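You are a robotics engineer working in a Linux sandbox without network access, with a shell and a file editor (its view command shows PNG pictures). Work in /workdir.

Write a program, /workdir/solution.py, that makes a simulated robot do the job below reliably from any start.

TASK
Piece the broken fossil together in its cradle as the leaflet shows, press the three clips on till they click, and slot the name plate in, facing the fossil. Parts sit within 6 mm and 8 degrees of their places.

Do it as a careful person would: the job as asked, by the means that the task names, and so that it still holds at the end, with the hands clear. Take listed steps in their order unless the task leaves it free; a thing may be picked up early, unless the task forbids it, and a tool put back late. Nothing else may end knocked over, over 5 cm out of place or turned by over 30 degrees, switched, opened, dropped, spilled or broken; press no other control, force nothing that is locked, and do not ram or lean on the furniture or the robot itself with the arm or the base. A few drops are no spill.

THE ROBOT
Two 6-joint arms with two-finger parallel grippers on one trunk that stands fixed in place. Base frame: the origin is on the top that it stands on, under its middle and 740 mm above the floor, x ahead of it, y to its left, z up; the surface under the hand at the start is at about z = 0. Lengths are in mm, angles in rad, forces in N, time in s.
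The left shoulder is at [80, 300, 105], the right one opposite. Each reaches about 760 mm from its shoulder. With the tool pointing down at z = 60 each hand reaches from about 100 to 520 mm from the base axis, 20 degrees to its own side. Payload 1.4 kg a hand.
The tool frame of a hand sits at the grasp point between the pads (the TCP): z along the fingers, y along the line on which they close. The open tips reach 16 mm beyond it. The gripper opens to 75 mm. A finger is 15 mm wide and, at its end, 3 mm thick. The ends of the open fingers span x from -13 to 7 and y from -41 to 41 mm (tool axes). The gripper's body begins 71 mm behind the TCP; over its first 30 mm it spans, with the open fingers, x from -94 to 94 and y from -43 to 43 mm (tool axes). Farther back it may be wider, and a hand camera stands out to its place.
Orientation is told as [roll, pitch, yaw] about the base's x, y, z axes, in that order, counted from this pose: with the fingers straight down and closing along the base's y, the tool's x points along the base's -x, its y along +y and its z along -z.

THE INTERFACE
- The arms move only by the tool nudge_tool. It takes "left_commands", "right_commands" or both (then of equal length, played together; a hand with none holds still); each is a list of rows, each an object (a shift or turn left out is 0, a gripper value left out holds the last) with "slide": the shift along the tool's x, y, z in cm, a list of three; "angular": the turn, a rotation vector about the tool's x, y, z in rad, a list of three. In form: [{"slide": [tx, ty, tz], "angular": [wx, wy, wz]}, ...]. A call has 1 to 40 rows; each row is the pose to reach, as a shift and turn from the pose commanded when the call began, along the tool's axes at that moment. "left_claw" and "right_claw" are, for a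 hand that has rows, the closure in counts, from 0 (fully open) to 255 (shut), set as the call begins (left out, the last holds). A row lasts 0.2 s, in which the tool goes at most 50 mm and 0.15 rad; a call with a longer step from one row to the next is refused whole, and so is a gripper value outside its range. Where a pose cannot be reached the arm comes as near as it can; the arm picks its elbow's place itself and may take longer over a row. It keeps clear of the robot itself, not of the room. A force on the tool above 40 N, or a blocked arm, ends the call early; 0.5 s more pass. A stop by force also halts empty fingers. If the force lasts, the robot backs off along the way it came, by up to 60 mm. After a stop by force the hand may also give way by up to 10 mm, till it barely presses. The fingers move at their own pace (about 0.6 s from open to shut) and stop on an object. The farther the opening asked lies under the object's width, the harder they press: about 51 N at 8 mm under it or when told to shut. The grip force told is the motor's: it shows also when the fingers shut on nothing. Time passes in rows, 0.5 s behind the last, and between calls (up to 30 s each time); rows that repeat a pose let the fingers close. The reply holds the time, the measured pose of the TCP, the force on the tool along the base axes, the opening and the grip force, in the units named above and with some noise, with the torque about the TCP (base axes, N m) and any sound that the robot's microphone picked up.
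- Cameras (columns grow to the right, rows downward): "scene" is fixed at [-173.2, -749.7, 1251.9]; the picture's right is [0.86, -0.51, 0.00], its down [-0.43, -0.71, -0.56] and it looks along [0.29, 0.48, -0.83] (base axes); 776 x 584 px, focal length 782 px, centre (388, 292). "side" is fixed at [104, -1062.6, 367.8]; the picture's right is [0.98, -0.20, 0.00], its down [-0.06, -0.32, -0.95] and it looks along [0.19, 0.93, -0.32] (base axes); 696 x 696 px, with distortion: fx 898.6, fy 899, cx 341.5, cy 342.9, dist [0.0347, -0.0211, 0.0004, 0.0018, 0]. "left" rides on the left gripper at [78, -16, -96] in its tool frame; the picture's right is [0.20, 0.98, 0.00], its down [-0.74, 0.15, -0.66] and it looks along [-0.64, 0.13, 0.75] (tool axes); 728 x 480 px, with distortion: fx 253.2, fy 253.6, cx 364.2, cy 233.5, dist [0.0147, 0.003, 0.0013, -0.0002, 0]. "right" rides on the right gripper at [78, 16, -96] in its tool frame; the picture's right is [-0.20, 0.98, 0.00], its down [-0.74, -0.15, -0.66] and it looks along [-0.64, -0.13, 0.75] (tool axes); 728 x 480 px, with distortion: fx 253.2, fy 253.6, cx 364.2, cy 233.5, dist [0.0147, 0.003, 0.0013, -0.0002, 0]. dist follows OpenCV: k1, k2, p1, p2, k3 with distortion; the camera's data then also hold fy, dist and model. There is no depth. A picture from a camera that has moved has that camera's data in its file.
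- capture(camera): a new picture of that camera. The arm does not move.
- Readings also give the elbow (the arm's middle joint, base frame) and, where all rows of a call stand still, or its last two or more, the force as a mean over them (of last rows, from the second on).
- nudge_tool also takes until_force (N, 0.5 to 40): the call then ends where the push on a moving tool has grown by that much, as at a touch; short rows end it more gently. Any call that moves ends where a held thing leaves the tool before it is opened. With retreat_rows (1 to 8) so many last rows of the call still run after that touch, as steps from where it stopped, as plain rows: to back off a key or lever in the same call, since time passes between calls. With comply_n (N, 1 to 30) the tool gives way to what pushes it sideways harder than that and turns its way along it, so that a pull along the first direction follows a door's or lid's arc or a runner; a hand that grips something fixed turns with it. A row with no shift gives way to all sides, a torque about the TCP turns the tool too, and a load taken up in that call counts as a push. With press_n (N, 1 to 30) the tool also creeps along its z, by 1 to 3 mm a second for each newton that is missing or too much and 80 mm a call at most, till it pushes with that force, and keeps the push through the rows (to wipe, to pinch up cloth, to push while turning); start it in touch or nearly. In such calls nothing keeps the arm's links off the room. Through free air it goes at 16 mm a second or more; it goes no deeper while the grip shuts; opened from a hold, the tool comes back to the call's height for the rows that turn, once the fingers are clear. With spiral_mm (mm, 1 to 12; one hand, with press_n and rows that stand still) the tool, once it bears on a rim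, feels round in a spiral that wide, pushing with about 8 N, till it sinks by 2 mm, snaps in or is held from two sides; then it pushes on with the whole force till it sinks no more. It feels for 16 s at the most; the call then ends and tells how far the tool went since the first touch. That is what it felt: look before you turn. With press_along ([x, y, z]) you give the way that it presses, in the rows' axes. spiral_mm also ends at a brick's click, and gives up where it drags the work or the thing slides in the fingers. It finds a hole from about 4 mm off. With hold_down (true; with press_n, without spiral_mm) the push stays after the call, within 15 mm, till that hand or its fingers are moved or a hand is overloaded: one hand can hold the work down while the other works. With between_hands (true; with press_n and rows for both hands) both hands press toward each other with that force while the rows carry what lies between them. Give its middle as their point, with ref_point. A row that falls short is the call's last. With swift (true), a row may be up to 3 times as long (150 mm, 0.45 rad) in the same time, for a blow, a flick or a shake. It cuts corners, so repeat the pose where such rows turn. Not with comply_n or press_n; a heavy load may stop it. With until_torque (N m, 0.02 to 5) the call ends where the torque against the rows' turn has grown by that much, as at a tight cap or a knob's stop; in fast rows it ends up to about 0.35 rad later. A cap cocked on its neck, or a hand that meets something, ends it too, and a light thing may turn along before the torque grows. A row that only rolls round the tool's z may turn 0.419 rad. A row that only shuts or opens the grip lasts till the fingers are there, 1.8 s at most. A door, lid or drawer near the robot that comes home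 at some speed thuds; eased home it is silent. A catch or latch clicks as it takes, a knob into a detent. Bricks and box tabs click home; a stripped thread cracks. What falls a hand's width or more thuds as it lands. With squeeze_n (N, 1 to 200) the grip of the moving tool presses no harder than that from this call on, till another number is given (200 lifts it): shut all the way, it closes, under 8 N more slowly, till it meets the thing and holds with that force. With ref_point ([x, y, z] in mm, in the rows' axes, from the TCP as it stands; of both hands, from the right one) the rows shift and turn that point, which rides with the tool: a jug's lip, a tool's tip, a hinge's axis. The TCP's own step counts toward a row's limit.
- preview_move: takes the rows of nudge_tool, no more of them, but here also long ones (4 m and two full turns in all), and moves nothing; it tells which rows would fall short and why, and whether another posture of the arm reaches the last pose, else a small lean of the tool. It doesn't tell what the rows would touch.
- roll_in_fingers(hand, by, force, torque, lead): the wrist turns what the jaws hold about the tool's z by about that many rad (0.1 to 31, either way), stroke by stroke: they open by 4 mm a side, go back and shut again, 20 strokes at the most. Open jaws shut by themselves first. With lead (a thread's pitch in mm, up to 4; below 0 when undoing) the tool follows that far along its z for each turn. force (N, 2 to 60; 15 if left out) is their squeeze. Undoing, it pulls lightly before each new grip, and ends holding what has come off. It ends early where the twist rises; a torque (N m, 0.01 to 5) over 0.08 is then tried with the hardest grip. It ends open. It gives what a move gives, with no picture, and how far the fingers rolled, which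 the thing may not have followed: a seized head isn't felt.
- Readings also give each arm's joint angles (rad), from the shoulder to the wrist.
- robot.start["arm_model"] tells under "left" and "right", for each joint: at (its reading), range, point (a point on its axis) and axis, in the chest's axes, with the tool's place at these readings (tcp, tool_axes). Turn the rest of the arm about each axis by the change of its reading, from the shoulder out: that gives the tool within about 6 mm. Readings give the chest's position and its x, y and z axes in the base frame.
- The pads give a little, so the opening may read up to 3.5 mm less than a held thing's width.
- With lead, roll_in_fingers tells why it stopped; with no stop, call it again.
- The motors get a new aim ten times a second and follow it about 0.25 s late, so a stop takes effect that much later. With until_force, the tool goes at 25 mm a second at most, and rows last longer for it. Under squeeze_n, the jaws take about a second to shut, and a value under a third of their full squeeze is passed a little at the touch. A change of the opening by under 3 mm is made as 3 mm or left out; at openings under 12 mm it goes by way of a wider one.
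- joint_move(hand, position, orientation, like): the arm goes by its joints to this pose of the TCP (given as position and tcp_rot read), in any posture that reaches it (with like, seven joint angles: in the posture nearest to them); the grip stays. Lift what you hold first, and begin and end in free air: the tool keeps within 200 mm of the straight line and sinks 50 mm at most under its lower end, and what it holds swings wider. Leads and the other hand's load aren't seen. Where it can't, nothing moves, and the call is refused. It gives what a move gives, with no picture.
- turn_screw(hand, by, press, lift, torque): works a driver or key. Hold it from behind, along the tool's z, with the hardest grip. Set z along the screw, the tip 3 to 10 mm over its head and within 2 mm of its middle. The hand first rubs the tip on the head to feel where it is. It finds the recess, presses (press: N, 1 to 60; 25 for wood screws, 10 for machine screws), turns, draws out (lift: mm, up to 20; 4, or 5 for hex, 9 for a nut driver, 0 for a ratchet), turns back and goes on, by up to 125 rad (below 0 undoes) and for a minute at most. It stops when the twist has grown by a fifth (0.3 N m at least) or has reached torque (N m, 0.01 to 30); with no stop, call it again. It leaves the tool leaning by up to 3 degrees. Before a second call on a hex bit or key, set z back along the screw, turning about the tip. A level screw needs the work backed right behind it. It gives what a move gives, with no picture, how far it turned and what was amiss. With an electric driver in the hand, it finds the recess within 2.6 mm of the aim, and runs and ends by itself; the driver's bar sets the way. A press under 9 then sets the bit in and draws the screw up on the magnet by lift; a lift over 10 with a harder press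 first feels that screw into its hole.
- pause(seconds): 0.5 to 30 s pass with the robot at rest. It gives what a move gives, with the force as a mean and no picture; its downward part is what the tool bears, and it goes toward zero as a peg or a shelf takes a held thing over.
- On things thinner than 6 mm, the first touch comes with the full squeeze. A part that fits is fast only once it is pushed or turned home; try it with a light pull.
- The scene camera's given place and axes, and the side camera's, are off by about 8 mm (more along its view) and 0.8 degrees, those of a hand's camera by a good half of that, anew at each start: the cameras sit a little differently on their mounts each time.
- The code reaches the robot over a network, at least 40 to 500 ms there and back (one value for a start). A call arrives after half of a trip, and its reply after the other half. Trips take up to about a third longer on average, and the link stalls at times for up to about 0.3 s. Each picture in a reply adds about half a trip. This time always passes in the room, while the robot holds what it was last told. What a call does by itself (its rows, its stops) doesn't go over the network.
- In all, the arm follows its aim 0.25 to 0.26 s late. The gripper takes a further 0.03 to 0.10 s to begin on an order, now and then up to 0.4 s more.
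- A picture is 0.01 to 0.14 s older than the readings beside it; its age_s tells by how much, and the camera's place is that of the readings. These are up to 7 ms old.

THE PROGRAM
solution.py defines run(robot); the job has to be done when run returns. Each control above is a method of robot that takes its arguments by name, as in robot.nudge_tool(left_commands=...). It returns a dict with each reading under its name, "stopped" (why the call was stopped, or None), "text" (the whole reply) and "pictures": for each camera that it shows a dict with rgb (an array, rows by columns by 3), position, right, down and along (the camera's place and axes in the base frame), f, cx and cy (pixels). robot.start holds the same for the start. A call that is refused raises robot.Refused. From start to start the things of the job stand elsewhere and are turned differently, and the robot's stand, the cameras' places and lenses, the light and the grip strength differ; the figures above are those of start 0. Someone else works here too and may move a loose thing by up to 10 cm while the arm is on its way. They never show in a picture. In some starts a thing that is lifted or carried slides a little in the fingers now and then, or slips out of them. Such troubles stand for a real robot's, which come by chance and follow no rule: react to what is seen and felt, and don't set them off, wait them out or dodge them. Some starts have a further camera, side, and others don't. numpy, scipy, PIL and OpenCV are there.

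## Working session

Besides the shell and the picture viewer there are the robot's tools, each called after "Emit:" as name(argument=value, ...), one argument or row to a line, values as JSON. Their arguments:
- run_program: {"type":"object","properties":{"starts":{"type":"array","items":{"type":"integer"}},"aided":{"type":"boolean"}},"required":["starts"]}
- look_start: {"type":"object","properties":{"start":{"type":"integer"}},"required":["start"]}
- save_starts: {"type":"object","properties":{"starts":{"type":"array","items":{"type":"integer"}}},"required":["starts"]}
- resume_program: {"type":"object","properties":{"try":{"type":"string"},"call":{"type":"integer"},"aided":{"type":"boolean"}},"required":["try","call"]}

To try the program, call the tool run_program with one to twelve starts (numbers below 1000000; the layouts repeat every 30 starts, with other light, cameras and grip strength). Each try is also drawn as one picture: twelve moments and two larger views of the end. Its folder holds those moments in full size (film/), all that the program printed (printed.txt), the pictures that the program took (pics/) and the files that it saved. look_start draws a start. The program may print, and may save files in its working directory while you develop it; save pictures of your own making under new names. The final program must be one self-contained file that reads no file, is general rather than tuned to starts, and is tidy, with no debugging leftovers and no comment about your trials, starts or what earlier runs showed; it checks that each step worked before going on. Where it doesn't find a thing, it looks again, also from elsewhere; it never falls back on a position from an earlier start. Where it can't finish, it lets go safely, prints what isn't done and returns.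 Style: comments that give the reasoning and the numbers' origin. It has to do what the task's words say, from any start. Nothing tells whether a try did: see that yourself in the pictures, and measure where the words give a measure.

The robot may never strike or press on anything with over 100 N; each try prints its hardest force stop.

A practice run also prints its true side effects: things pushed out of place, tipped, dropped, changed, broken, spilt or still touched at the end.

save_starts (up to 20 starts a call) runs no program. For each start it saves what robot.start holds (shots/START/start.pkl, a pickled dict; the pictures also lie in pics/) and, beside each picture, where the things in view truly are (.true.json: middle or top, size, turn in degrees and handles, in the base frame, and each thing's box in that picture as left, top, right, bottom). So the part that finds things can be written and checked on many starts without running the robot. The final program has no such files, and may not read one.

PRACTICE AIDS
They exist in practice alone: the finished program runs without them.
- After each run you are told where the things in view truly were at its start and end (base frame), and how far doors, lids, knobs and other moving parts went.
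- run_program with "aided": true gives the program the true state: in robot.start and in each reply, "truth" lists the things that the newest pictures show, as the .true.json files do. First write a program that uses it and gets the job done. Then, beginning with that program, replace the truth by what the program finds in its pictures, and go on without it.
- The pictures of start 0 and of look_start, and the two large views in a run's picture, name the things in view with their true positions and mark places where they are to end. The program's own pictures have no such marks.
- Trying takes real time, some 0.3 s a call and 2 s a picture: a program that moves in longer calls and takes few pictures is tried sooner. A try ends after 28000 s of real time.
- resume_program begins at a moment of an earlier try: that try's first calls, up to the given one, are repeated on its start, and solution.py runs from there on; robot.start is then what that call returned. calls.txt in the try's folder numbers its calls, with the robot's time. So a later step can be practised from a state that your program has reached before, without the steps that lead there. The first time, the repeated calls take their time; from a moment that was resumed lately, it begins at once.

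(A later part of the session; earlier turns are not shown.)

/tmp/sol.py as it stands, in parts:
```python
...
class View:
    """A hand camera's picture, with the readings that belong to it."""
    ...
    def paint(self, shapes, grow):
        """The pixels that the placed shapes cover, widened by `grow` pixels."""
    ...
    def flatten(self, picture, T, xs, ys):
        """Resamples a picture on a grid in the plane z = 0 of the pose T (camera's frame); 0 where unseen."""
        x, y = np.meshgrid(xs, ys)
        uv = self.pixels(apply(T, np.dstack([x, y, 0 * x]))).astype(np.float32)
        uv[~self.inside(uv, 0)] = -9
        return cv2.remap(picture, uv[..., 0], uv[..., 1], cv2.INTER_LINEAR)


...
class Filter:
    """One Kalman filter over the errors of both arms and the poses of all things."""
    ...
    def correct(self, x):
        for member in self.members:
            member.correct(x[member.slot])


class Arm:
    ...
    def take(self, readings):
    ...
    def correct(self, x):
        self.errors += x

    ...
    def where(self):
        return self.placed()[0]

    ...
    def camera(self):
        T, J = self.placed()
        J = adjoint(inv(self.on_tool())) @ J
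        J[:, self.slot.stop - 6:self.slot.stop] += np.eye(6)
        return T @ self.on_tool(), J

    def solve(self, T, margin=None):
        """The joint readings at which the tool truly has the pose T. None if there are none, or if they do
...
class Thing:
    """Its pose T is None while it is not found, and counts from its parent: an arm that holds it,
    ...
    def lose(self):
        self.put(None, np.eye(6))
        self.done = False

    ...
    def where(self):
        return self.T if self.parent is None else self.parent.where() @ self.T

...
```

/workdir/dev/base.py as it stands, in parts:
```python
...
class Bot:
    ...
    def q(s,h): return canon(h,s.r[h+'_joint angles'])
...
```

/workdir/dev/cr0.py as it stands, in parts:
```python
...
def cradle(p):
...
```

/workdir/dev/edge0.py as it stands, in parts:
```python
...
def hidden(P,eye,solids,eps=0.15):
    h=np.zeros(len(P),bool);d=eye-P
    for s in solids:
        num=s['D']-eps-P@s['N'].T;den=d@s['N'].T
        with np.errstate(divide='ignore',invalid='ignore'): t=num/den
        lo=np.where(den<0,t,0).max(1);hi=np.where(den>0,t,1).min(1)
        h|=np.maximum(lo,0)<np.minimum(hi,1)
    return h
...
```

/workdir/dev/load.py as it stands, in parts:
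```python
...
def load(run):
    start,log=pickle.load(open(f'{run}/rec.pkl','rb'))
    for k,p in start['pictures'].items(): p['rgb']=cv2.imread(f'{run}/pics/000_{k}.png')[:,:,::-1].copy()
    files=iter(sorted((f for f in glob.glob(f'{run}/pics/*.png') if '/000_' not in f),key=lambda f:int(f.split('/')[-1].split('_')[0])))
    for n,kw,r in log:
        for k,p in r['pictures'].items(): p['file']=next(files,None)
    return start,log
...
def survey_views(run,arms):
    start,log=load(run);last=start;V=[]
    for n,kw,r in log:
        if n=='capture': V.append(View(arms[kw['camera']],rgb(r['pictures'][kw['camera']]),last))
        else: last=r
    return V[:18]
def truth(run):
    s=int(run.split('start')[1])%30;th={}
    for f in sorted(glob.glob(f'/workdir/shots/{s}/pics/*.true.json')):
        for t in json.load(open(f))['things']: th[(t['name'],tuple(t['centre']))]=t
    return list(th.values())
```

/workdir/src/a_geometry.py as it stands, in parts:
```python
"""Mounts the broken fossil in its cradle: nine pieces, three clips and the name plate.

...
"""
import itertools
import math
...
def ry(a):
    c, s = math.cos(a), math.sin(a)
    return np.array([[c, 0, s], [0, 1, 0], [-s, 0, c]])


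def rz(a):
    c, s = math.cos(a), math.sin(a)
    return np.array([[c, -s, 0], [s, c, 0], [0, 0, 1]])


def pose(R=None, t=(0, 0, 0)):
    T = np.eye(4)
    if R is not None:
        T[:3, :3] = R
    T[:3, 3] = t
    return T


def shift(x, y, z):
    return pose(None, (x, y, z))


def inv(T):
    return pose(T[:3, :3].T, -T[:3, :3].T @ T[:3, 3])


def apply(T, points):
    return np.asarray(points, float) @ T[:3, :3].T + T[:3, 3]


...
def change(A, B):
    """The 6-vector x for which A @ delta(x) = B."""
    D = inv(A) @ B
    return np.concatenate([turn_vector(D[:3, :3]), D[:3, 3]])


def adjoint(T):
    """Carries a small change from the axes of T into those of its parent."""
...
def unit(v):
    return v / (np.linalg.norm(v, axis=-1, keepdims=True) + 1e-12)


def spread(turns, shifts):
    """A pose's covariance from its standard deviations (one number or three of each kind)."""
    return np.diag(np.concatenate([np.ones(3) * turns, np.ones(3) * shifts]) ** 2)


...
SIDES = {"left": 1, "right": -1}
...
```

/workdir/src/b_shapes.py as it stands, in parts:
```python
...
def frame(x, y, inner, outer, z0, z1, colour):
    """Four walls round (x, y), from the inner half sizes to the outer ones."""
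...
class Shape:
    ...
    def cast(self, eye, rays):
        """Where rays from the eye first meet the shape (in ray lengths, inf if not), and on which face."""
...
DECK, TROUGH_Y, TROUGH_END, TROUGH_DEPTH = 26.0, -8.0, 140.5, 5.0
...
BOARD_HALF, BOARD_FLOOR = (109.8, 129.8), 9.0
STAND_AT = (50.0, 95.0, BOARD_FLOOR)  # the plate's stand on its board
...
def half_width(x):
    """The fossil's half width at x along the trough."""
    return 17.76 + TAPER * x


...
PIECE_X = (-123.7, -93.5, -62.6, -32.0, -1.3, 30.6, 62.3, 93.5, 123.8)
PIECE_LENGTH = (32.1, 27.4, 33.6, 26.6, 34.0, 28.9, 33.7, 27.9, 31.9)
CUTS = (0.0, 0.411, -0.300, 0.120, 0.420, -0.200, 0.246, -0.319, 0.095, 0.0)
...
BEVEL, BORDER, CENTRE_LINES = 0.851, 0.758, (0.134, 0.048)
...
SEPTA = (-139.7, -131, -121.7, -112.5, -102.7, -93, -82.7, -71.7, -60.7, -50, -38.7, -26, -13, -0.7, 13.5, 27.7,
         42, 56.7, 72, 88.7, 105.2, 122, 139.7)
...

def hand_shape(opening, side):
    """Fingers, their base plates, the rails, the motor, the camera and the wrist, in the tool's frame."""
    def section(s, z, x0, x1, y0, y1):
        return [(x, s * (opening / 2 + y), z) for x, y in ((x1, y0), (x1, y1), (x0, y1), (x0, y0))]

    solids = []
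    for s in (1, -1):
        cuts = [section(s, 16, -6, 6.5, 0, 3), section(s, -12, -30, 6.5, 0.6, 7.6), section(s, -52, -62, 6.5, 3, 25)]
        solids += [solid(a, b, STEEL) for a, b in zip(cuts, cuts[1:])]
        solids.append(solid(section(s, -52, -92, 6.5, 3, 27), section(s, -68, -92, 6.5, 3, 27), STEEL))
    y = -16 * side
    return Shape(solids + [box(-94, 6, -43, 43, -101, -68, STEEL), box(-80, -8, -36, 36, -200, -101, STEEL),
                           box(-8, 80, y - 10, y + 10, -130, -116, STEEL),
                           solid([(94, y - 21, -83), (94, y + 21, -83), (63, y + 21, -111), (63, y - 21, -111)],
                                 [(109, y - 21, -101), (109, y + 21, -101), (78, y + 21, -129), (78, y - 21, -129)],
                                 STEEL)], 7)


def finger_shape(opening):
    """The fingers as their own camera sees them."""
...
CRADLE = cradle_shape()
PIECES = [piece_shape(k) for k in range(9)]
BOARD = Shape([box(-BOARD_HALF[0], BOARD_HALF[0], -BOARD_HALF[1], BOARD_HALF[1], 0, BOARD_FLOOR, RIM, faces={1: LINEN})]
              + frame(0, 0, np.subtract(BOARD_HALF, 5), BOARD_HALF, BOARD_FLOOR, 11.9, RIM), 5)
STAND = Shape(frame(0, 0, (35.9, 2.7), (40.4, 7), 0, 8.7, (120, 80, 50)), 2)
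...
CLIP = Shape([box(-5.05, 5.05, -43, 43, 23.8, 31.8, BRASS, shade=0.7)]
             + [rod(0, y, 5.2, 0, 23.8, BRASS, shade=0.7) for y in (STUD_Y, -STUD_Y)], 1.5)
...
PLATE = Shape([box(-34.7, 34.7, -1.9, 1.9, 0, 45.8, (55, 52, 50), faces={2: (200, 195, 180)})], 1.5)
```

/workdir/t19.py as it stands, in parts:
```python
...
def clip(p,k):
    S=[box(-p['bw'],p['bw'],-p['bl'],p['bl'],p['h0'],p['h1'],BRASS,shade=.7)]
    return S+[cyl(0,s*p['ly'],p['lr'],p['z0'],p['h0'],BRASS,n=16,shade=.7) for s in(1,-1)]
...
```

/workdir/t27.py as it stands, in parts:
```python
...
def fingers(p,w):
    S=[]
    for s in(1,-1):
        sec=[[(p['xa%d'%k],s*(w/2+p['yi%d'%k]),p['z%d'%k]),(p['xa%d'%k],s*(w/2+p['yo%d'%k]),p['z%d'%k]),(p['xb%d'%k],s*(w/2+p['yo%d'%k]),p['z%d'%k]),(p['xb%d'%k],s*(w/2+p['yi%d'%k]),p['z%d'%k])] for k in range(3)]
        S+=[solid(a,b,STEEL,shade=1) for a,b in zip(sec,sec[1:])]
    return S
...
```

```bash
cd /workdir/src; sed -i 's/^import itertools$/import functools\nimport itertools/' a_geometry.py; sed -i 's/^def hand_shape/@functools.lru_cache(None)\ndef hand_shape/' b_shapes.py; cat > e_scene.py <<'E'


def ramp(v, low, high):
    return np.clip((v - low) / (high - low), 0, 1)


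def top_patterns():
    """The pieces' tops as seen from above, every 10 degrees: masks, and patterns of length 1 and mean 0."""
    x, y = np.meshgrid(*[np.arange(-62, 63) / 3 * PATTERN_STEP] * 2)
    masks, patterns = [], []
    for k, yaw in itertools.product(range(9), PATTERN_YAWS):
        u, v = x * math.cos(yaw) + y * math.sin(yaw), y * math.cos(yaw) - x * math.sin(yaw)
        w = half_width(u + PIECE_X[k])
        f = abs(v / w)
        bowed = u + PIECE_X[k] - 0.5 * w * f * f
        arc = np.array(SEPTA)[np.searchsorted(np.add(SEPTA[1:], SEPTA[:-1]) / 2, bowed)]
        white = (abs(bowed - arc) < 0.06 * w) | (f > BORDER) | (f > CENTRE_LINES[1]) & (f < CENTRE_LINES[0])
        on = (f < 1) & (u - v * CUTS[k] > -PIECE_LENGTH[k] / 2) & (u - v * CUTS[k + 1] < PIECE_LENGTH[k] / 2)
        pattern = cv2.GaussianBlur(np.where(f > BEVEL, 0.45, np.where(white, 1, 0.62)), (0, 0), 2.2)[2::3, 2::3]
        on = on[2::3, 2::3]
        masks.append(on.ravel())
        patterns.append(unit((on * (pattern - pattern[on].mean())).ravel()))
    return np.array(masks, np.float32).T, np.array(patterns, np.float32).T


PATTERN_STEP, PATTERN_YAWS = 1.3, np.radians(np.arange(0, 360, 10))
PATTERN_MASKS, PATTERNS = top_patterns()
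SEEN = 0.5  # the least quality of a fit that shows a thing; on a bare background it stays far lower
TABLE_X, TABLE_Y = (70, 560), (-680, 680)  # where the hands can reach things


class Scene:
    """The things of the job, and how pictures find and follow them."""

    def __init__(self, start):
        kalman = self.kalman = Filter()
        self.arms = {name: Arm(name, start, kalman) for name in SIDES}
        self.fingers = Thing(kalman, "fingers", "fingers", None)
        self.cradle = Thing(kalman, "cradle", "cradle", CRADLE)
        self.boards = [Thing(kalman, "board", "board", BOARD) for _ in range(2)]
        self.stand = Thing(kalman, "stand", "stand", STAND)
        self.pieces = [Thing(kalman, f"piece {k + 1} from the narrow end", "piece", PIECES[k]) for k in range(9)]
        self.clips = [Thing(kalman, f"clip {k + 1}", "clip", CLIP) for k in range(3)]
        self.plate = Thing(kalman, "name plate", "plate", PLATE)
        self.parts = self.pieces + self.clips + [self.plate]
        self.tints = {name: [] for name in SIDES}

    def found(self):
        return [t for t in [self.cradle, *self.boards, self.stand, *self.parts] if t.T is not None]

    def recall(self, readings):
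        for arm in self.arms.values():
            arm.take(readings)

    def floor(self, points):
        """The height of the table, a board or the cradle under each of the points."""
        points = np.atleast_2d(points)
        height = np.zeros(len(points))
        for thing, top in [(self.cradle, DECK)] + [(board, BOARD_FLOOR) for board in self.boards]:
            if thing.T is not None:
                over = abs(apply(inv(thing.T), np.c_[points[:, :2], height])[:, :2]) < thing.shape.high[:2]
                height[over.all(1)] = top
        return height

    # Following things whose poses are roughly known

    def in_camera(self, view, thing):
        """A thing's expected pose in the camera's frame, its covariance, and its change with the state."""
        (C, by_camera), (T, by_thing) = view.arm.camera(), thing.placed()
        T = inv(C) @ T
        J = by_thing - adjoint(inv(T)) @ by_camera
        return T, J @ self.kalman.P @ J.T + spread(0.001, 0.12), J

    def hands(self, view):
        C = inv(view.arm.camera()[0])
        return [(hand_shape(round(arm.opening), arm.side), C @ arm.where()) for arm in self.arms.values()]

    def around(self, view, but):
        """Everything but one thing, placed in the camera's frame."""
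        C = inv(view.arm.camera()[0])
        placed = [(t.shape, C @ t.where()) for t in self.found() if t is not but]
        return placed if but is self.fingers else placed + self.hands(view)

    def fit(self, view, thing):
        T, S, _ = self.in_camera(view, thing)
        return Fit(view, thing.shape, T, S, self.around(view, thing))

    def accept(self, view, thing, fit):
        """The Kalman update. The fit has already weighed the picture against the expectation."""
        for _ in range(3):
            T, S, J = self.in_camera(view, thing)
            gain = np.linalg.solve(S, J @ self.kalman.P).T
            x = change(T, fit.T)
            self.kalman.correct(gain @ x)
            if np.linalg.norm(x[:3]) < 0.02 and np.linalg.norm(x[3:]) < 4:
                break
        P = self.kalman.P - gain @ (S - np.linalg.inv(np.linalg.inv(S) + fit.H)) @ gain.T
        self.kalman.P = (P + P.T) / 2

    def follow(self, view, thing):
        """Measures a thing in a view. True if it is there, False if it should show but does not, else None."""
        fit = self.fit(view, thing)
        span = thing.shape.radius * view.focal[0] / np.linalg.norm(apply(fit.T, thing.shape.centre))
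        if fit.length < max(80, 3 * span):
            return None
        if fit.quality < SEEN:
            return False
        self.accept(view, thing, fit)
        return True

    def see_fingers(self, view):
        """The fingers' outline tells how the camera sits on its mount."""
        self.fingers.shape = finger_shape(view.arm.opening)
        self.fingers.put(np.eye(4), spread(0.003, 0.2), view.arm)
        self.follow(view, self.fingers)
        self.fingers.lose()

    # Finding things

    def bare(self, view, known):
        """The pixels that show neither the hands nor the known things."""
        C = inv(view.arm.camera()[0])
        return ~(view.paint(self.hands(view), 8) | view.paint([(t.shape, C @ t.where()) for t in known], 3))

    def hues(self, view):
        """Pictures of log(red / green) and log(green / blue), less the table's own, which takes out the cast."""
        logs = np.log(view.image + 4)
        return -np.diff(logs) - np.median(self.tints[view.arm.name], 0).astype(np.float32)

    def note_tint(self, view):
        """Nothing large in view is less yellow than the table."""
        hues = -np.diff(np.log(view.image[:200:4, ::4] + 4))[self.bare(view, [])[:200:4, ::4]]
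        self.tints[view.arm.name].append(np.median(hues[hues.sum(1) <= np.percentile(hues.sum(1), 35)], 0))

    def from_above(self, view, picture, z, xs, ys):
        return view.flatten(picture.astype(np.float32), inv(view.arm.camera()[0]) @ shift(0, 0, z), xs, ys)

    def find_large(self, views, thing, z, features, template, yaws):
        """Slides a top view of the cradle or a board over the pictures, and fits the best matches."""
        step, matches = 6, []
        xs, ys = np.arange(-60, 700, step), np.arange(-760, 760, step)
        x, y = np.meshgrid(*[np.arange(-32, 33) * step] * 2)
        templates = [template(x * math.cos(a) + y * math.sin(a), y * math.cos(a) - x * math.sin(a)).astype(np.float32)
                     for a in yaws]
        for view in views:
            self.recall(view.readings)
            eye = view.arm.camera()[0][:3, 3]
            near = ys[abs(ys - eye[1]) < 480]
            seen = self.from_above(view, features(self.hues(view)) * self.bare(view, self.found())[..., None], z, xs, near)
            seen[(xs < TABLE_X[0]) | (xs > TABLE_X[1]) | (np.hypot(xs - eye[0], near[:, None] - eye[1]) > 380)] = 0
            if (seen[..., 0] > 0.5).sum() > 50:
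                scores = np.array([cv2.matchTemplate(seen, t, cv2.TM_CCORR) for t in templates])
                k, row, column = np.unravel_index(scores.argmax(), scores.shape)
                matches.append((scores.max(), view, pose(rz(yaws[k]), (xs[column + 32], near[row + 32], 0))))
        matches.sort(key=lambda m: -m[0])
        tries = []
        for _, view, T in matches[:3]:
            self.recall(view.readings)
            # The cradle's colours lie nearly the same when it is turned end for end about its trough.
            for guess in [T] + [T @ pose(rz(np.pi), (0, 2 * TROUGH_Y, 0))] * (thing is self.cradle):
                thing.put(guess, spread((0.001, 0.001, 0.06), (12, 12, 0.2)))
                tries.append((self.fit(view, thing), view, guess))
        thing.lose()
        tries = [t for t in tries if t[0].quality > SEEN and t[0].length > 600]
        if tries:
            fit, view, guess = max(tries, key=lambda t: t[0].quality * t[0].length ** 0.15)
            self.recall(view.readings)
            thing.put(guess, spread((0.001, 0.001, 0.06), (12, 12, 0.2)))
            self.accept(view, thing, fit)
            self.calibrate(views, [thing])

    def find_cradle(self, views):
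        def features(hues):
            felt = ramp(hues[..., 0], 0.5, 0.7) * ramp(hues[..., 1], 0.3, 0.15)
            return 2 * np.dstack([felt, ramp(hues.sum(2), 0.45, 0.65) * (1 - felt)]) - [0.3, 1]

        def template(x, y):
            body = (abs(x) < 157) & (abs(y) < 65)
            felt = (abs(x) < TROUGH_END) & (abs(y - TROUGH_Y) < half_width(x))
            return np.dstack([3.0 * felt - 0.5 * body, 1.5 * (body & ~felt) - 0.5 * ((abs(x) < 177) & (abs(y) < 85))])

        self.cradle.lose()
        self.find_large(views, self.cradle, DECK, features, template, np.radians(np.arange(0, 360, 7.5)))

    def find_boards(self, views):
        def features(hues):
            return 2 * (ramp(hues.sum(2), 0.12, 0.25) * ramp(hues[..., 0], 0.6, 0.5))[..., None] - 1

        def template(x, y):
            beyond = np.maximum(abs(x) - BOARD_HALF[0], abs(y) - BOARD_HALF[1])
            return 1.5 * (beyond < 0) - 0.5 * (beyond < 25)

        for board in self.boards:
            if board.T is None:
                self.find_large(views, board, BOARD_FLOOR, lambda hues: np.repeat(features(hues), 2, 2),
                                lambda x, y: np.dstack([template(x, y)] * 2), np.radians(np.arange(0, 180, 6)))

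    def calibrate(self, views, things):
        """Follows the things through the views, the nearest first, so that each fit helps the next."""
        pairs = []
        for view in views:
            self.recall(view.readings)
            pairs += [(np.linalg.norm(t.middle() - view.arm.camera()[0][:3, 3]), view, t) for t in things]
        for distance, view, thing in sorted(pairs, key=lambda p: p[0]):
            if distance < 260 + thing.shape.radius:
                self.recall(view.readings)
                self.follow(view, thing)

    def find_plate(self, views):
        """The stand sits in a corner of one board, with the print toward the board's middle."""
        tries = []
        for board, half_turn, view in itertools.product([b for b in self.boards if b.T is not None], (0, np.pi), views):
            self.recall(view.readings)
            place = pose(rz(half_turn)) @ shift(*STAND_AT)
            self.plate.put(place, spread((0.04, 0.005, 0.02), (1, 1, 0.5)), board)
            eye = apply(inv(self.plate.where()), view.arm.camera()[0][:3, 3])
            if eye[1] < -25 and np.linalg.norm(eye) < 380:
                tries.append((self.fit(view, self.plate), board, place))
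        self.plate.lose()
        tries = [t for t in tries if t[0].quality > SEEN and t[0].length > 130]
        if tries:
            _, board, place = max(tries, key=lambda t: t[0].quality * t[0].length ** 0.3)
            self.stand.put(place, spread(0.002, 0.2), board)
            self.plate.put(place, spread((0.04, 0.005, 0.02), (1, 1, 0.5)), board)
            self.calibrate(views, [self.plate])

    def colour_map(self, view, kind, known):
        """From 1 where a pixel has the colour of that kind of part to -1 where it has not; 0 where it is hidden."""
        if kind == "clip":
            hues = self.hues(view)
            match = ramp(hues[..., 1] - hues[..., 0], 0.25, 0.45)
        else:
            light = view.image.max(2)
            small = cv2.resize(light, None, fx=0.125, fy=0.125, interpolation=cv2.INTER_AREA)
            ground = cv2.blur(cv2.morphologyEx(small, cv2.MORPH_CLOSE, np.ones((15, 15))), (5, 5))
            match = ramp(light / (1 + cv2.resize(ground, light.shape[::-1])), 0.6, 0.45) * ramp(self.hues(view)[..., 0], 0.35, 0.2)
        return (2 * match - 1) * self.bare(view, known)

    def blobs(self, view, colours, least):
        """The places where a colour map is densest."""
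        eye = view.arm.camera()[0][:3, 3]
        xs = np.arange(*TABLE_X, 2.0)
        ys = np.arange(max(TABLE_Y[0], eye[1] - 330), min(TABLE_Y[1], eye[1] + 330), 2.0)
        density = cv2.GaussianBlur(np.maximum(self.from_above(view, colours, 22, xs, ys), 0), (0, 0), 5.5)
        rows, columns = np.nonzero((density == cv2.dilate(density, np.ones((19, 19)))) & (density > least))
        places = np.c_[xs[columns], ys[rows], np.full(len(rows), 22.0)]
        return [p for p in places if np.linalg.norm(p - eye) < 1.8 * (eye[2] - 22)]

    def try_pose(self, view, part, T, S):
        """Fits a part at a guessed pose, and leaves what is known of it as it was."""
        C, J = view.arm.camera()
        T = inv(C) @ T
        J = adjoint(inv(T)) @ J
        return Fit(view, part.shape, T, S + J @ self.kalman.P @ J.T, self.around(view, part))

    def read_top(self, view, place):
        """Which piece stands upright near a place? Gives (likeness, piece, pose) for each, the likeliest first."""
        floor, eye = self.floor(place)[0], view.arm.camera()[0][:3, 3]
        middle = eye + (place - eye) * (floor + 16 - eye[2]) / (place[2] - eye[2])
        xs, ys = (middle[k] + np.arange(-32, 33) * PATTERN_STEP for k in (0, 1))
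        blur = 0.7 * view.focal[0] / np.linalg.norm(place - eye)
        top = np.sqrt(self.from_above(view, cv2.GaussianBlur(view.rgb.mean(2), (0, 0), blur), floor + 20, xs, ys))
        patches = np.lib.stride_tricks.sliding_window_view(top - top.mean(), (41, 41)).reshape(625, -1)
        variance = (patches * patches) @ PATTERN_MASKS - (patches @ PATTERN_MASKS) ** 2 / PATTERN_MASKS.sum(0)
        likeness = ((patches @ PATTERNS) / np.sqrt(np.maximum(variance, 1))).reshape(25, 25, 9, -1)
        guesses = []
        for k, piece in enumerate(self.pieces):
            row, column, yaw = np.unravel_index(likeness[:, :, k].argmax(), (25, 25, len(PATTERN_YAWS)))
            guesses.append((likeness[:, :, k].max(), piece, pose(rz(PATTERN_YAWS[yaw]), (xs[column + 20], ys[row + 20], floor))))
        return sorted(guesses, key=lambda g: -g[0])

    def match_silhouette(self, view, colours, place, part, rests):
        """Gives (score, part, pose) for the poses whose silhouettes cover a colour map best, the best first."""
        floor, eye, step = self.floor(place)[0], view.arm.camera()[0][:3, 3], 1.5
        z = floor + 12
        middle = eye + (place - eye) * (z - eye[2]) / (place[2] - eye[2])
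        xs, ys = (middle[k] + np.arange(-72, 73) * step for k in (0, 1))
        seen = self.from_above(view, colours, z, xs, ys)
        guesses = []
        for rest in rests:
            best = []
            for yaw in np.radians(np.arange(0, 360, 8)):
                R = rz(yaw) @ rest
                T = pose(R, np.r_[middle[:2] - (R @ part.shape.centre)[:2], floor - (part.shape.corners @ R[2]).min()])
                silhouette = np.zeros((85, 85), np.uint8)
                for hull in part.shape.hulls:
                    rays = apply(T, hull) - eye
                    flat = (eye + rays * (z - eye[2]) / rays[:, 2:] - middle)[:, :2] / step + 42
                    cv2.fillConvexPoly(silhouette, cv2.convexHull((flat * 8).astype(np.int32)), 1, shift=3)
                template = 1.4 * silhouette - 0.4 * cv2.dilate(silhouette, np.ones((7, 7), np.uint8))
                _, score, _, (column, row) = cv2.minMaxLoc(cv2.matchTemplate(seen, template.astype(np.float32), cv2.TM_CCORR))
                best.append((score / abs(template).sum(), part, shift((column - 30) * step, (row - 30) * step, 0) @ T))
            guesses.append(max(best, key=lambda g: g[0]))
        return sorted(guesses, key=lambda g: -g[0])

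    def sightings(self, view, kind, known):
        """Parts of a kind that a view shows besides the known ones: (score, part, pose, covariance, fit, view)."""
        colours, seen = self.colour_map(view, kind, known), []
        for place in self.blobs(view, colours, 0.22):
            if kind == "piece":
                guesses = self.read_top(view, place)
                guesses = [g for g in guesses[:3] if g[0] > max(0.35, guesses[0][0] - 0.12)]
                S = spread(0.06, (2, 2, 3))
            else:
                guesses = self.match_silhouette(view, colours, place, self.clips[0], CLIP_RESTS)
                guesses = [g for g in guesses if g[0] > max(0.3, guesses[0][0] - 0.2)]
                S = spread(0.1, 3.5)
            for likeness, part, T in guesses:
                fit = self.try_pose(view, part, T, S)
                if fit.quality > SEEN and fit.length > 110:
                    seen.append((likeness + fit.quality, part, T, S, fit, view))
        return seen


CLIP_RESTS = (np.eye(3), ry(np.pi / 2), ry(np.pi))  # on its legs, on its side, on its back
E
cd ..; cat > t30.py <<'E'
from dev.load import *
def analyse(run):
    st,_=load(run);S=Scene(st);V=survey_views(run,S.arms);t0=time.time()
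    for h,a in S.arms.items(): S.see_fingers(View(a,st['pictures'][h],st))
    for v in V: S.recall(v.readings);S.note_tint(v)
    S.find_cradle(V);t1=time.time();S.find_boards(V);t2=time.time();S.find_plate(V);t3=time.time()
    return S,V,(t1-t0,t2-t1,t3-t2)
if __name__=='__main__':
  for run in sorted(glob.glob('runs/010*')):
    S,V,tt=analyse(run);th=truth(run);s=run[14:]+' %.1f %.1f %.1f '%tt
    for t,nm in((S.cradle,'cradle'),(S.boards[0],'board'),(S.boards[1],'board'),(S.plate,'plate')):
        if t.T is None: s+=' MISSING '+nm;continue
        T=t.where();q=min((q for q in th if nm in q['name']),key=lambda q:np.linalg.norm(q['centre']-T[:3,3]));per=180 if nm=='board' else 360
        s+=' | %5.1f %5.1f %4.1f'%(*(T[:2,3]-q['centre'][:2]),(np.degrees(np.arctan2(T[1,0],T[0,0]))-q['yaw']+per/2)%per-per/2)
    Q=[]
    for v in V:
        S.recall(v.readings)
        for t in[S.cradle]+S.boards:
            if t.T is None: continue
            f=S.fit(v,t)
            if f.length>500: Q.append(f.quality)
    print(s,np.percentile(Q,[0,10,50,90]))
E
python t30.py
```

```text
1 2.3 3.0 0.3  | -12.4   2.4  0.7 | -13.5   1.3 -0.1 | -10.6   2.1  0.2 | -10.2   2.6  0.4 [0.54 0.7  0.81 0.88]
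10 2.3 2.9 0.3  |  -3.8  -0.3 -0.2 |  -0.8  -0.9  0.2 |  -4.7   0.3 -0.6 |  -4.6  -0.9 -0.7 [0.6  0.65 0.75 0.83]
12 2.0 2.9 0.3  |  -3.1   2.1  0.7 |  -5.4   3.4  0.8 |   3.3   2.0  0.3 |   4.8   3.4  0.5 [0.61 0.71 0.81 0.89]
15 2.3 3.3 0.3  |  -2.9   3.0  0.9 |  -7.6   4.7  1.1 |  -0.1   4.5  0.9 |   0.5   6.1  0.9 [0.54 0.7  0.79 0.89]
19 2.2 3.1 0.3  |  -0.8  -1.8 -0.3 |  -0.2  -1.9 -0.2 |  -0.3  -0.9 -0.1 |   0.0  -2.0 -0.2 [0.58 0.59 0.72 0.81]
22 2.2 3.3 0.3  |  -9.5   3.4 -0.4 | -11.7   3.3 -0.5 |  -7.8   3.1 -0.3 | -11.7   2.4 -0.4 [0.47 0.63 0.77 0.88]
24 2.3 3.0 0.4  |  -3.6   6.4  1.7 |   3.7   7.8  1.3 | -10.9   7.8  1.4 |   4.3  10.1  1.5 [0.55 0.59 0.67 0.76]
27 2.7 2.9 0.2  |  -9.2   2.5  0.3 | -10.9   1.9  0.1 |  -6.8   2.7  0.3 |  -7.1   3.2  0.4 [0.58 0.6  0.71 0.79]
3 2.2 3.0 0.2  |  -7.4  -3.3 -0.3 |  -5.7  -3.5 -0.5 |  -5.9  -3.7 -0.5 MISSING plate [0.65 0.66 0.74 0.84]
4 2.0 2.9 0.3  |   6.3  -1.9 -1.8 |  12.1  -4.2 -1.2 |  -0.7  -5.3 -1.4 |  -1.6  -7.5 -1.6 [0.53 0.63 0.79 0.91]
7 2.2 2.8 0.2  |  -1.2  -1.0 -0.7 |   1.7  -0.6 -0.6 |  -3.7  -0.6 -0.2 |  -3.3  -2.1  0.1 [0.58 0.67 0.77 0.86]
8 2.6 3.2 0.2  | -12.0  -4.1 -0.4 | -14.5  -4.9 -0.9 |  -7.7  -2.6 -0.7 | -15.4  -5.0 -0.8 [0.63 0.76 0.81 0.86]
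```

```bash
cd /workdir && ls -la . src dev runs | head -150 && wc -l src/*.py
```

```text
.:
total 3560
drwxr-xr-x  9 agent agent    4096 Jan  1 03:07 .
drwxr-xr-x 22 root  root     4096 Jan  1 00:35 ..
-rw-r--r--  1 agent agent    1823 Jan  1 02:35 armx.pkl
-rw-r--r--  1 agent agent    2598 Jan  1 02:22 cr.pkl
-rw-r--r--  1 agent agent    2632 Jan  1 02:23 cr2.pkl
-rw-r--r--  1 agent agent    2680 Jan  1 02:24 cr3.pkl
-rw-r--r--  1 agent agent   13400 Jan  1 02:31 cr4.pkl
-rw-r--r--  1 agent agent   39736 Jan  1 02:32 cr5.pkl
-rw-r--r--  1 agent agent   39722 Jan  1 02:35 cr6.pkl
-rw-r--r--  1 agent agent   42734 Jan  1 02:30 crfits.pkl
drwxr-xr-x  2 agent agent    4096 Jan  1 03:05 dev
-rw-r--r--  1 agent agent   11181 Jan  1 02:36 fi.pkl
-rw-r--r--  1 agent agent   11043 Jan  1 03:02 fi3.pkl
-rw-r--r--  1 agent agent     777 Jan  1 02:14 kin0.py
-rw-r--r--  1 agent agent     764 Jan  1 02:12 mont.py
-rw-r--r--  1 agent agent    9922 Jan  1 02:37 pi.pkl
-rw-r--r--  1 agent agent   11346 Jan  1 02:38 pi2.pkl
drwxr-xr-x  2 agent agent    4096 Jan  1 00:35 pics
drwxr-xr-x 23 agent agent    4096 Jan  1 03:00 runs
drwxr-xr-x 32 agent agent    4096 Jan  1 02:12 shots
-rw-r--r--  1 agent agent    5096 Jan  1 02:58 solution.py
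drwxr-xr-x  2 agent agent    4096 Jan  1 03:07 src
drwxr-xr-x  3 agent agent    4096 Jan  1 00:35 start0
-rw-r--r--  1 agent agent     574 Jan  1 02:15 t1.py
-rw-r--r--  1 agent agent    1949 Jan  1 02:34 t10.py
-rw-r--r--  1 agent agent    1571 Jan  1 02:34 t11.py
-rw-r--r--  1 agent agent     832 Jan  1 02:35 t12.py
-rw-r--r--  1 agent agent    1248 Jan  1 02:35 t13.py
-rw-r--r--  1 agent agent    1118 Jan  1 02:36 t14.py
-rw-r--r--  1 agent agent    2153 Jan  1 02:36 t15.py
-rw-r--r--  1 agent agent    2972 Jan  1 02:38 t16.py
-rw-r--r--  1 agent agent     793 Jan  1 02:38 t17.py
-rw-r--r--  1 agent agent     574 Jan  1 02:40 t18.py
-rw-r--r--  1 agent agent    2323 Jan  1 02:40 t19.py
-rw-r--r--  1 agent agent     510 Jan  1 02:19 t2.py
-rw-r--r--  1 agent agent    1880 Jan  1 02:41 t20.py
-rw-r--r--  1 agent agent     757 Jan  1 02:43 t21.py
-rw-r--r--  1 agent agent    1027 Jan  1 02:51 t22.py
-rw-r--r--  1 agent agent    1183 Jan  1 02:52 t23.py
-rw-r--r--  1 agent agent    1202 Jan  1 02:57 t24.py
-rw-r--r--  1 agent agent    2294 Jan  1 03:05 t25.py
-rw-r--r--  1 agent agent     547 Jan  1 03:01 t26.py
-rw-r--r--  1 agent agent    2124 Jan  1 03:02 t27.py
-rw-r--r--  1 agent agent     744 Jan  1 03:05 t28.py
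-rw-r--r--  1 agent agent     328 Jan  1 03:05 t29.py
-rw-r--r--  1 agent agent     528 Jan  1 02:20 t3.py
-rw-r--r--  1 agent agent    1183 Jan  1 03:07 t30.py
-rw-r--r--  1 agent agent     820 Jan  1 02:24 t4.py
-rw-r--r--  1 agent agent     351 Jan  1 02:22 t5.py
-rw-r--r--  1 agent agent    1898 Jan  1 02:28 t6.py
-rw-r--r--  1 agent agent    1420 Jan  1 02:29 t7.py
-rw-r--r--  1 agent agent     900 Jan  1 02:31 t8.py
-rw-r--r--  1 agent agent     602 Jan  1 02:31 t9.py
-rw-r--r--  1 agent agent     660 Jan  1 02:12 tab.py
-rw-r--r--  1 agent agent     671 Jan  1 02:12 tab2.py
-rw-r--r--  1 agent agent 3248128 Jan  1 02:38 tex.npy
drwxr-xr-x  2 agent agent    4096 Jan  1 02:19 v
-rw-r--r--  1 agent agent     673 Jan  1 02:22 zoom.py

dev:
total 84
drwxr-xr-x 2 agent agent 4096 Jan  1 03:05 .
drwxr-xr-x 9 agent agent 4096 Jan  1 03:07 ..
-rw-r--r-- 1 agent agent 1347 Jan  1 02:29 am0.py
-rw-r--r-- 1 agent agent  563 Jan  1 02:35 am1.py
-rw-r--r-- 1 agent agent 4037 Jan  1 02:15 base.py
-rw-r--r-- 1 agent agent  307 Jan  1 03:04 build.py
-rw-r--r-- 1 agent agent 1051 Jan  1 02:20 cam0.py
-rw-r--r-- 1 agent agent 1014 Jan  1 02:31 cr0.py
-rw-r--r-- 1 agent agent  834 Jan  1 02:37 data0.py
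-rw-r--r-- 1 agent agent 4955 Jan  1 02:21 edge0.py
-rw-r--r-- 1 agent agent 9180 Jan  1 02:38 edge1.py
-rw-r--r-- 1 agent agent 1627 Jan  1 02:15 ex1.py
-rw-r--r-- 1 agent agent 1677 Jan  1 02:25 ex2.py
-rw-r--r-- 1 agent agent 1432 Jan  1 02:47 ex3.py
-rw-r--r-- 1 agent agent  366 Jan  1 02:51 ex4.py
-rw-r--r-- 1 agent agent  386 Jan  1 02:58 ex5.py
-rw-r--r-- 1 agent agent 1254 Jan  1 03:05 load.py
-rw-r--r-- 1 agent agent  673 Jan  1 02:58 rec.py

runs:
total 92
drwxr-xr-x 23 agent agent 4096 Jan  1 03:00 .
drwxr-xr-x  9 agent agent 4096 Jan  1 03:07 ..
drwxr-xr-x  3 agent agent 4096 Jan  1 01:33 002_start1
drwxr-xr-x  4 agent agent 4096 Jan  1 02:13 004_start0
drwxr-xr-x  4 agent agent 4096 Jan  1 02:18 005_start0
drwxr-xr-x  4 agent agent 4096 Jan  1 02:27 006_start0
drwxr-xr-x  4 agent agent 4096 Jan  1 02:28 006_start17
drwxr-xr-x  4 agent agent 4096 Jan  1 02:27 006_start6
drwxr-xr-x  4 agent agent 4096 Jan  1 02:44 007_start0
drwxr-xr-x  4 agent agent 4096 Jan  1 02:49 008_start0
drwxr-xr-x  4 agent agent 4096 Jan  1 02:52 009_start0
drwxr-xr-x  4 agent agent 4096 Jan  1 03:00 010_start1
drwxr-xr-x  4 agent agent 4096 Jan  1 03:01 010_start10
drwxr-xr-x  4 agent agent 4096 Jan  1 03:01 010_start12
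drwxr-xr-x  4 agent agent 4096 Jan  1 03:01 010_start15
drwxr-xr-x  4 agent agent 4096 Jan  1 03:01 010_start19
drwxr-xr-x  4 agent agent 4096 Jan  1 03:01 010_start22
drwxr-xr-x  4 agent agent 4096 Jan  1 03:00 010_start24
drwxr-xr-x  4 agent agent 4096 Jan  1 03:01 010_start27
drwxr-xr-x  4 agent agent 4096 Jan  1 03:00 010_start3
drwxr-xr-x  4 agent agent 4096 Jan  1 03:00 010_start4
drwxr-xr-x  4 agent agent 4096 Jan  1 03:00 010_start7
drwxr-xr-x  4 agent agent 4096 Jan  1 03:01 010_start8

src:
total 68
drwxr-xr-x 2 agent agent  4096 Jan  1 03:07 .
drwxr-xr-x 9 agent agent  4096 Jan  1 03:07 ..
-rw-r--r-- 1 agent agent  5233 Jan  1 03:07 a_geometry.py
-rw-r--r-- 1 agent agent 11352 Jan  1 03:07 b_shapes.py
-rw-r--r-- 1 agent agent  8928 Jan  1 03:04 c_vision.py
-rw-r--r-- 1 agent agent  6839 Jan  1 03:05 d_state.py
-rw-r--r-- 1 agent agent 17090 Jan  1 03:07 e_scene.py
  152 src/a_geometry.py
  207 src/b_shapes.py
  151 src/c_vision.py
  162 src/d_state.py
  315 src/e_scene.py
  987 total
```

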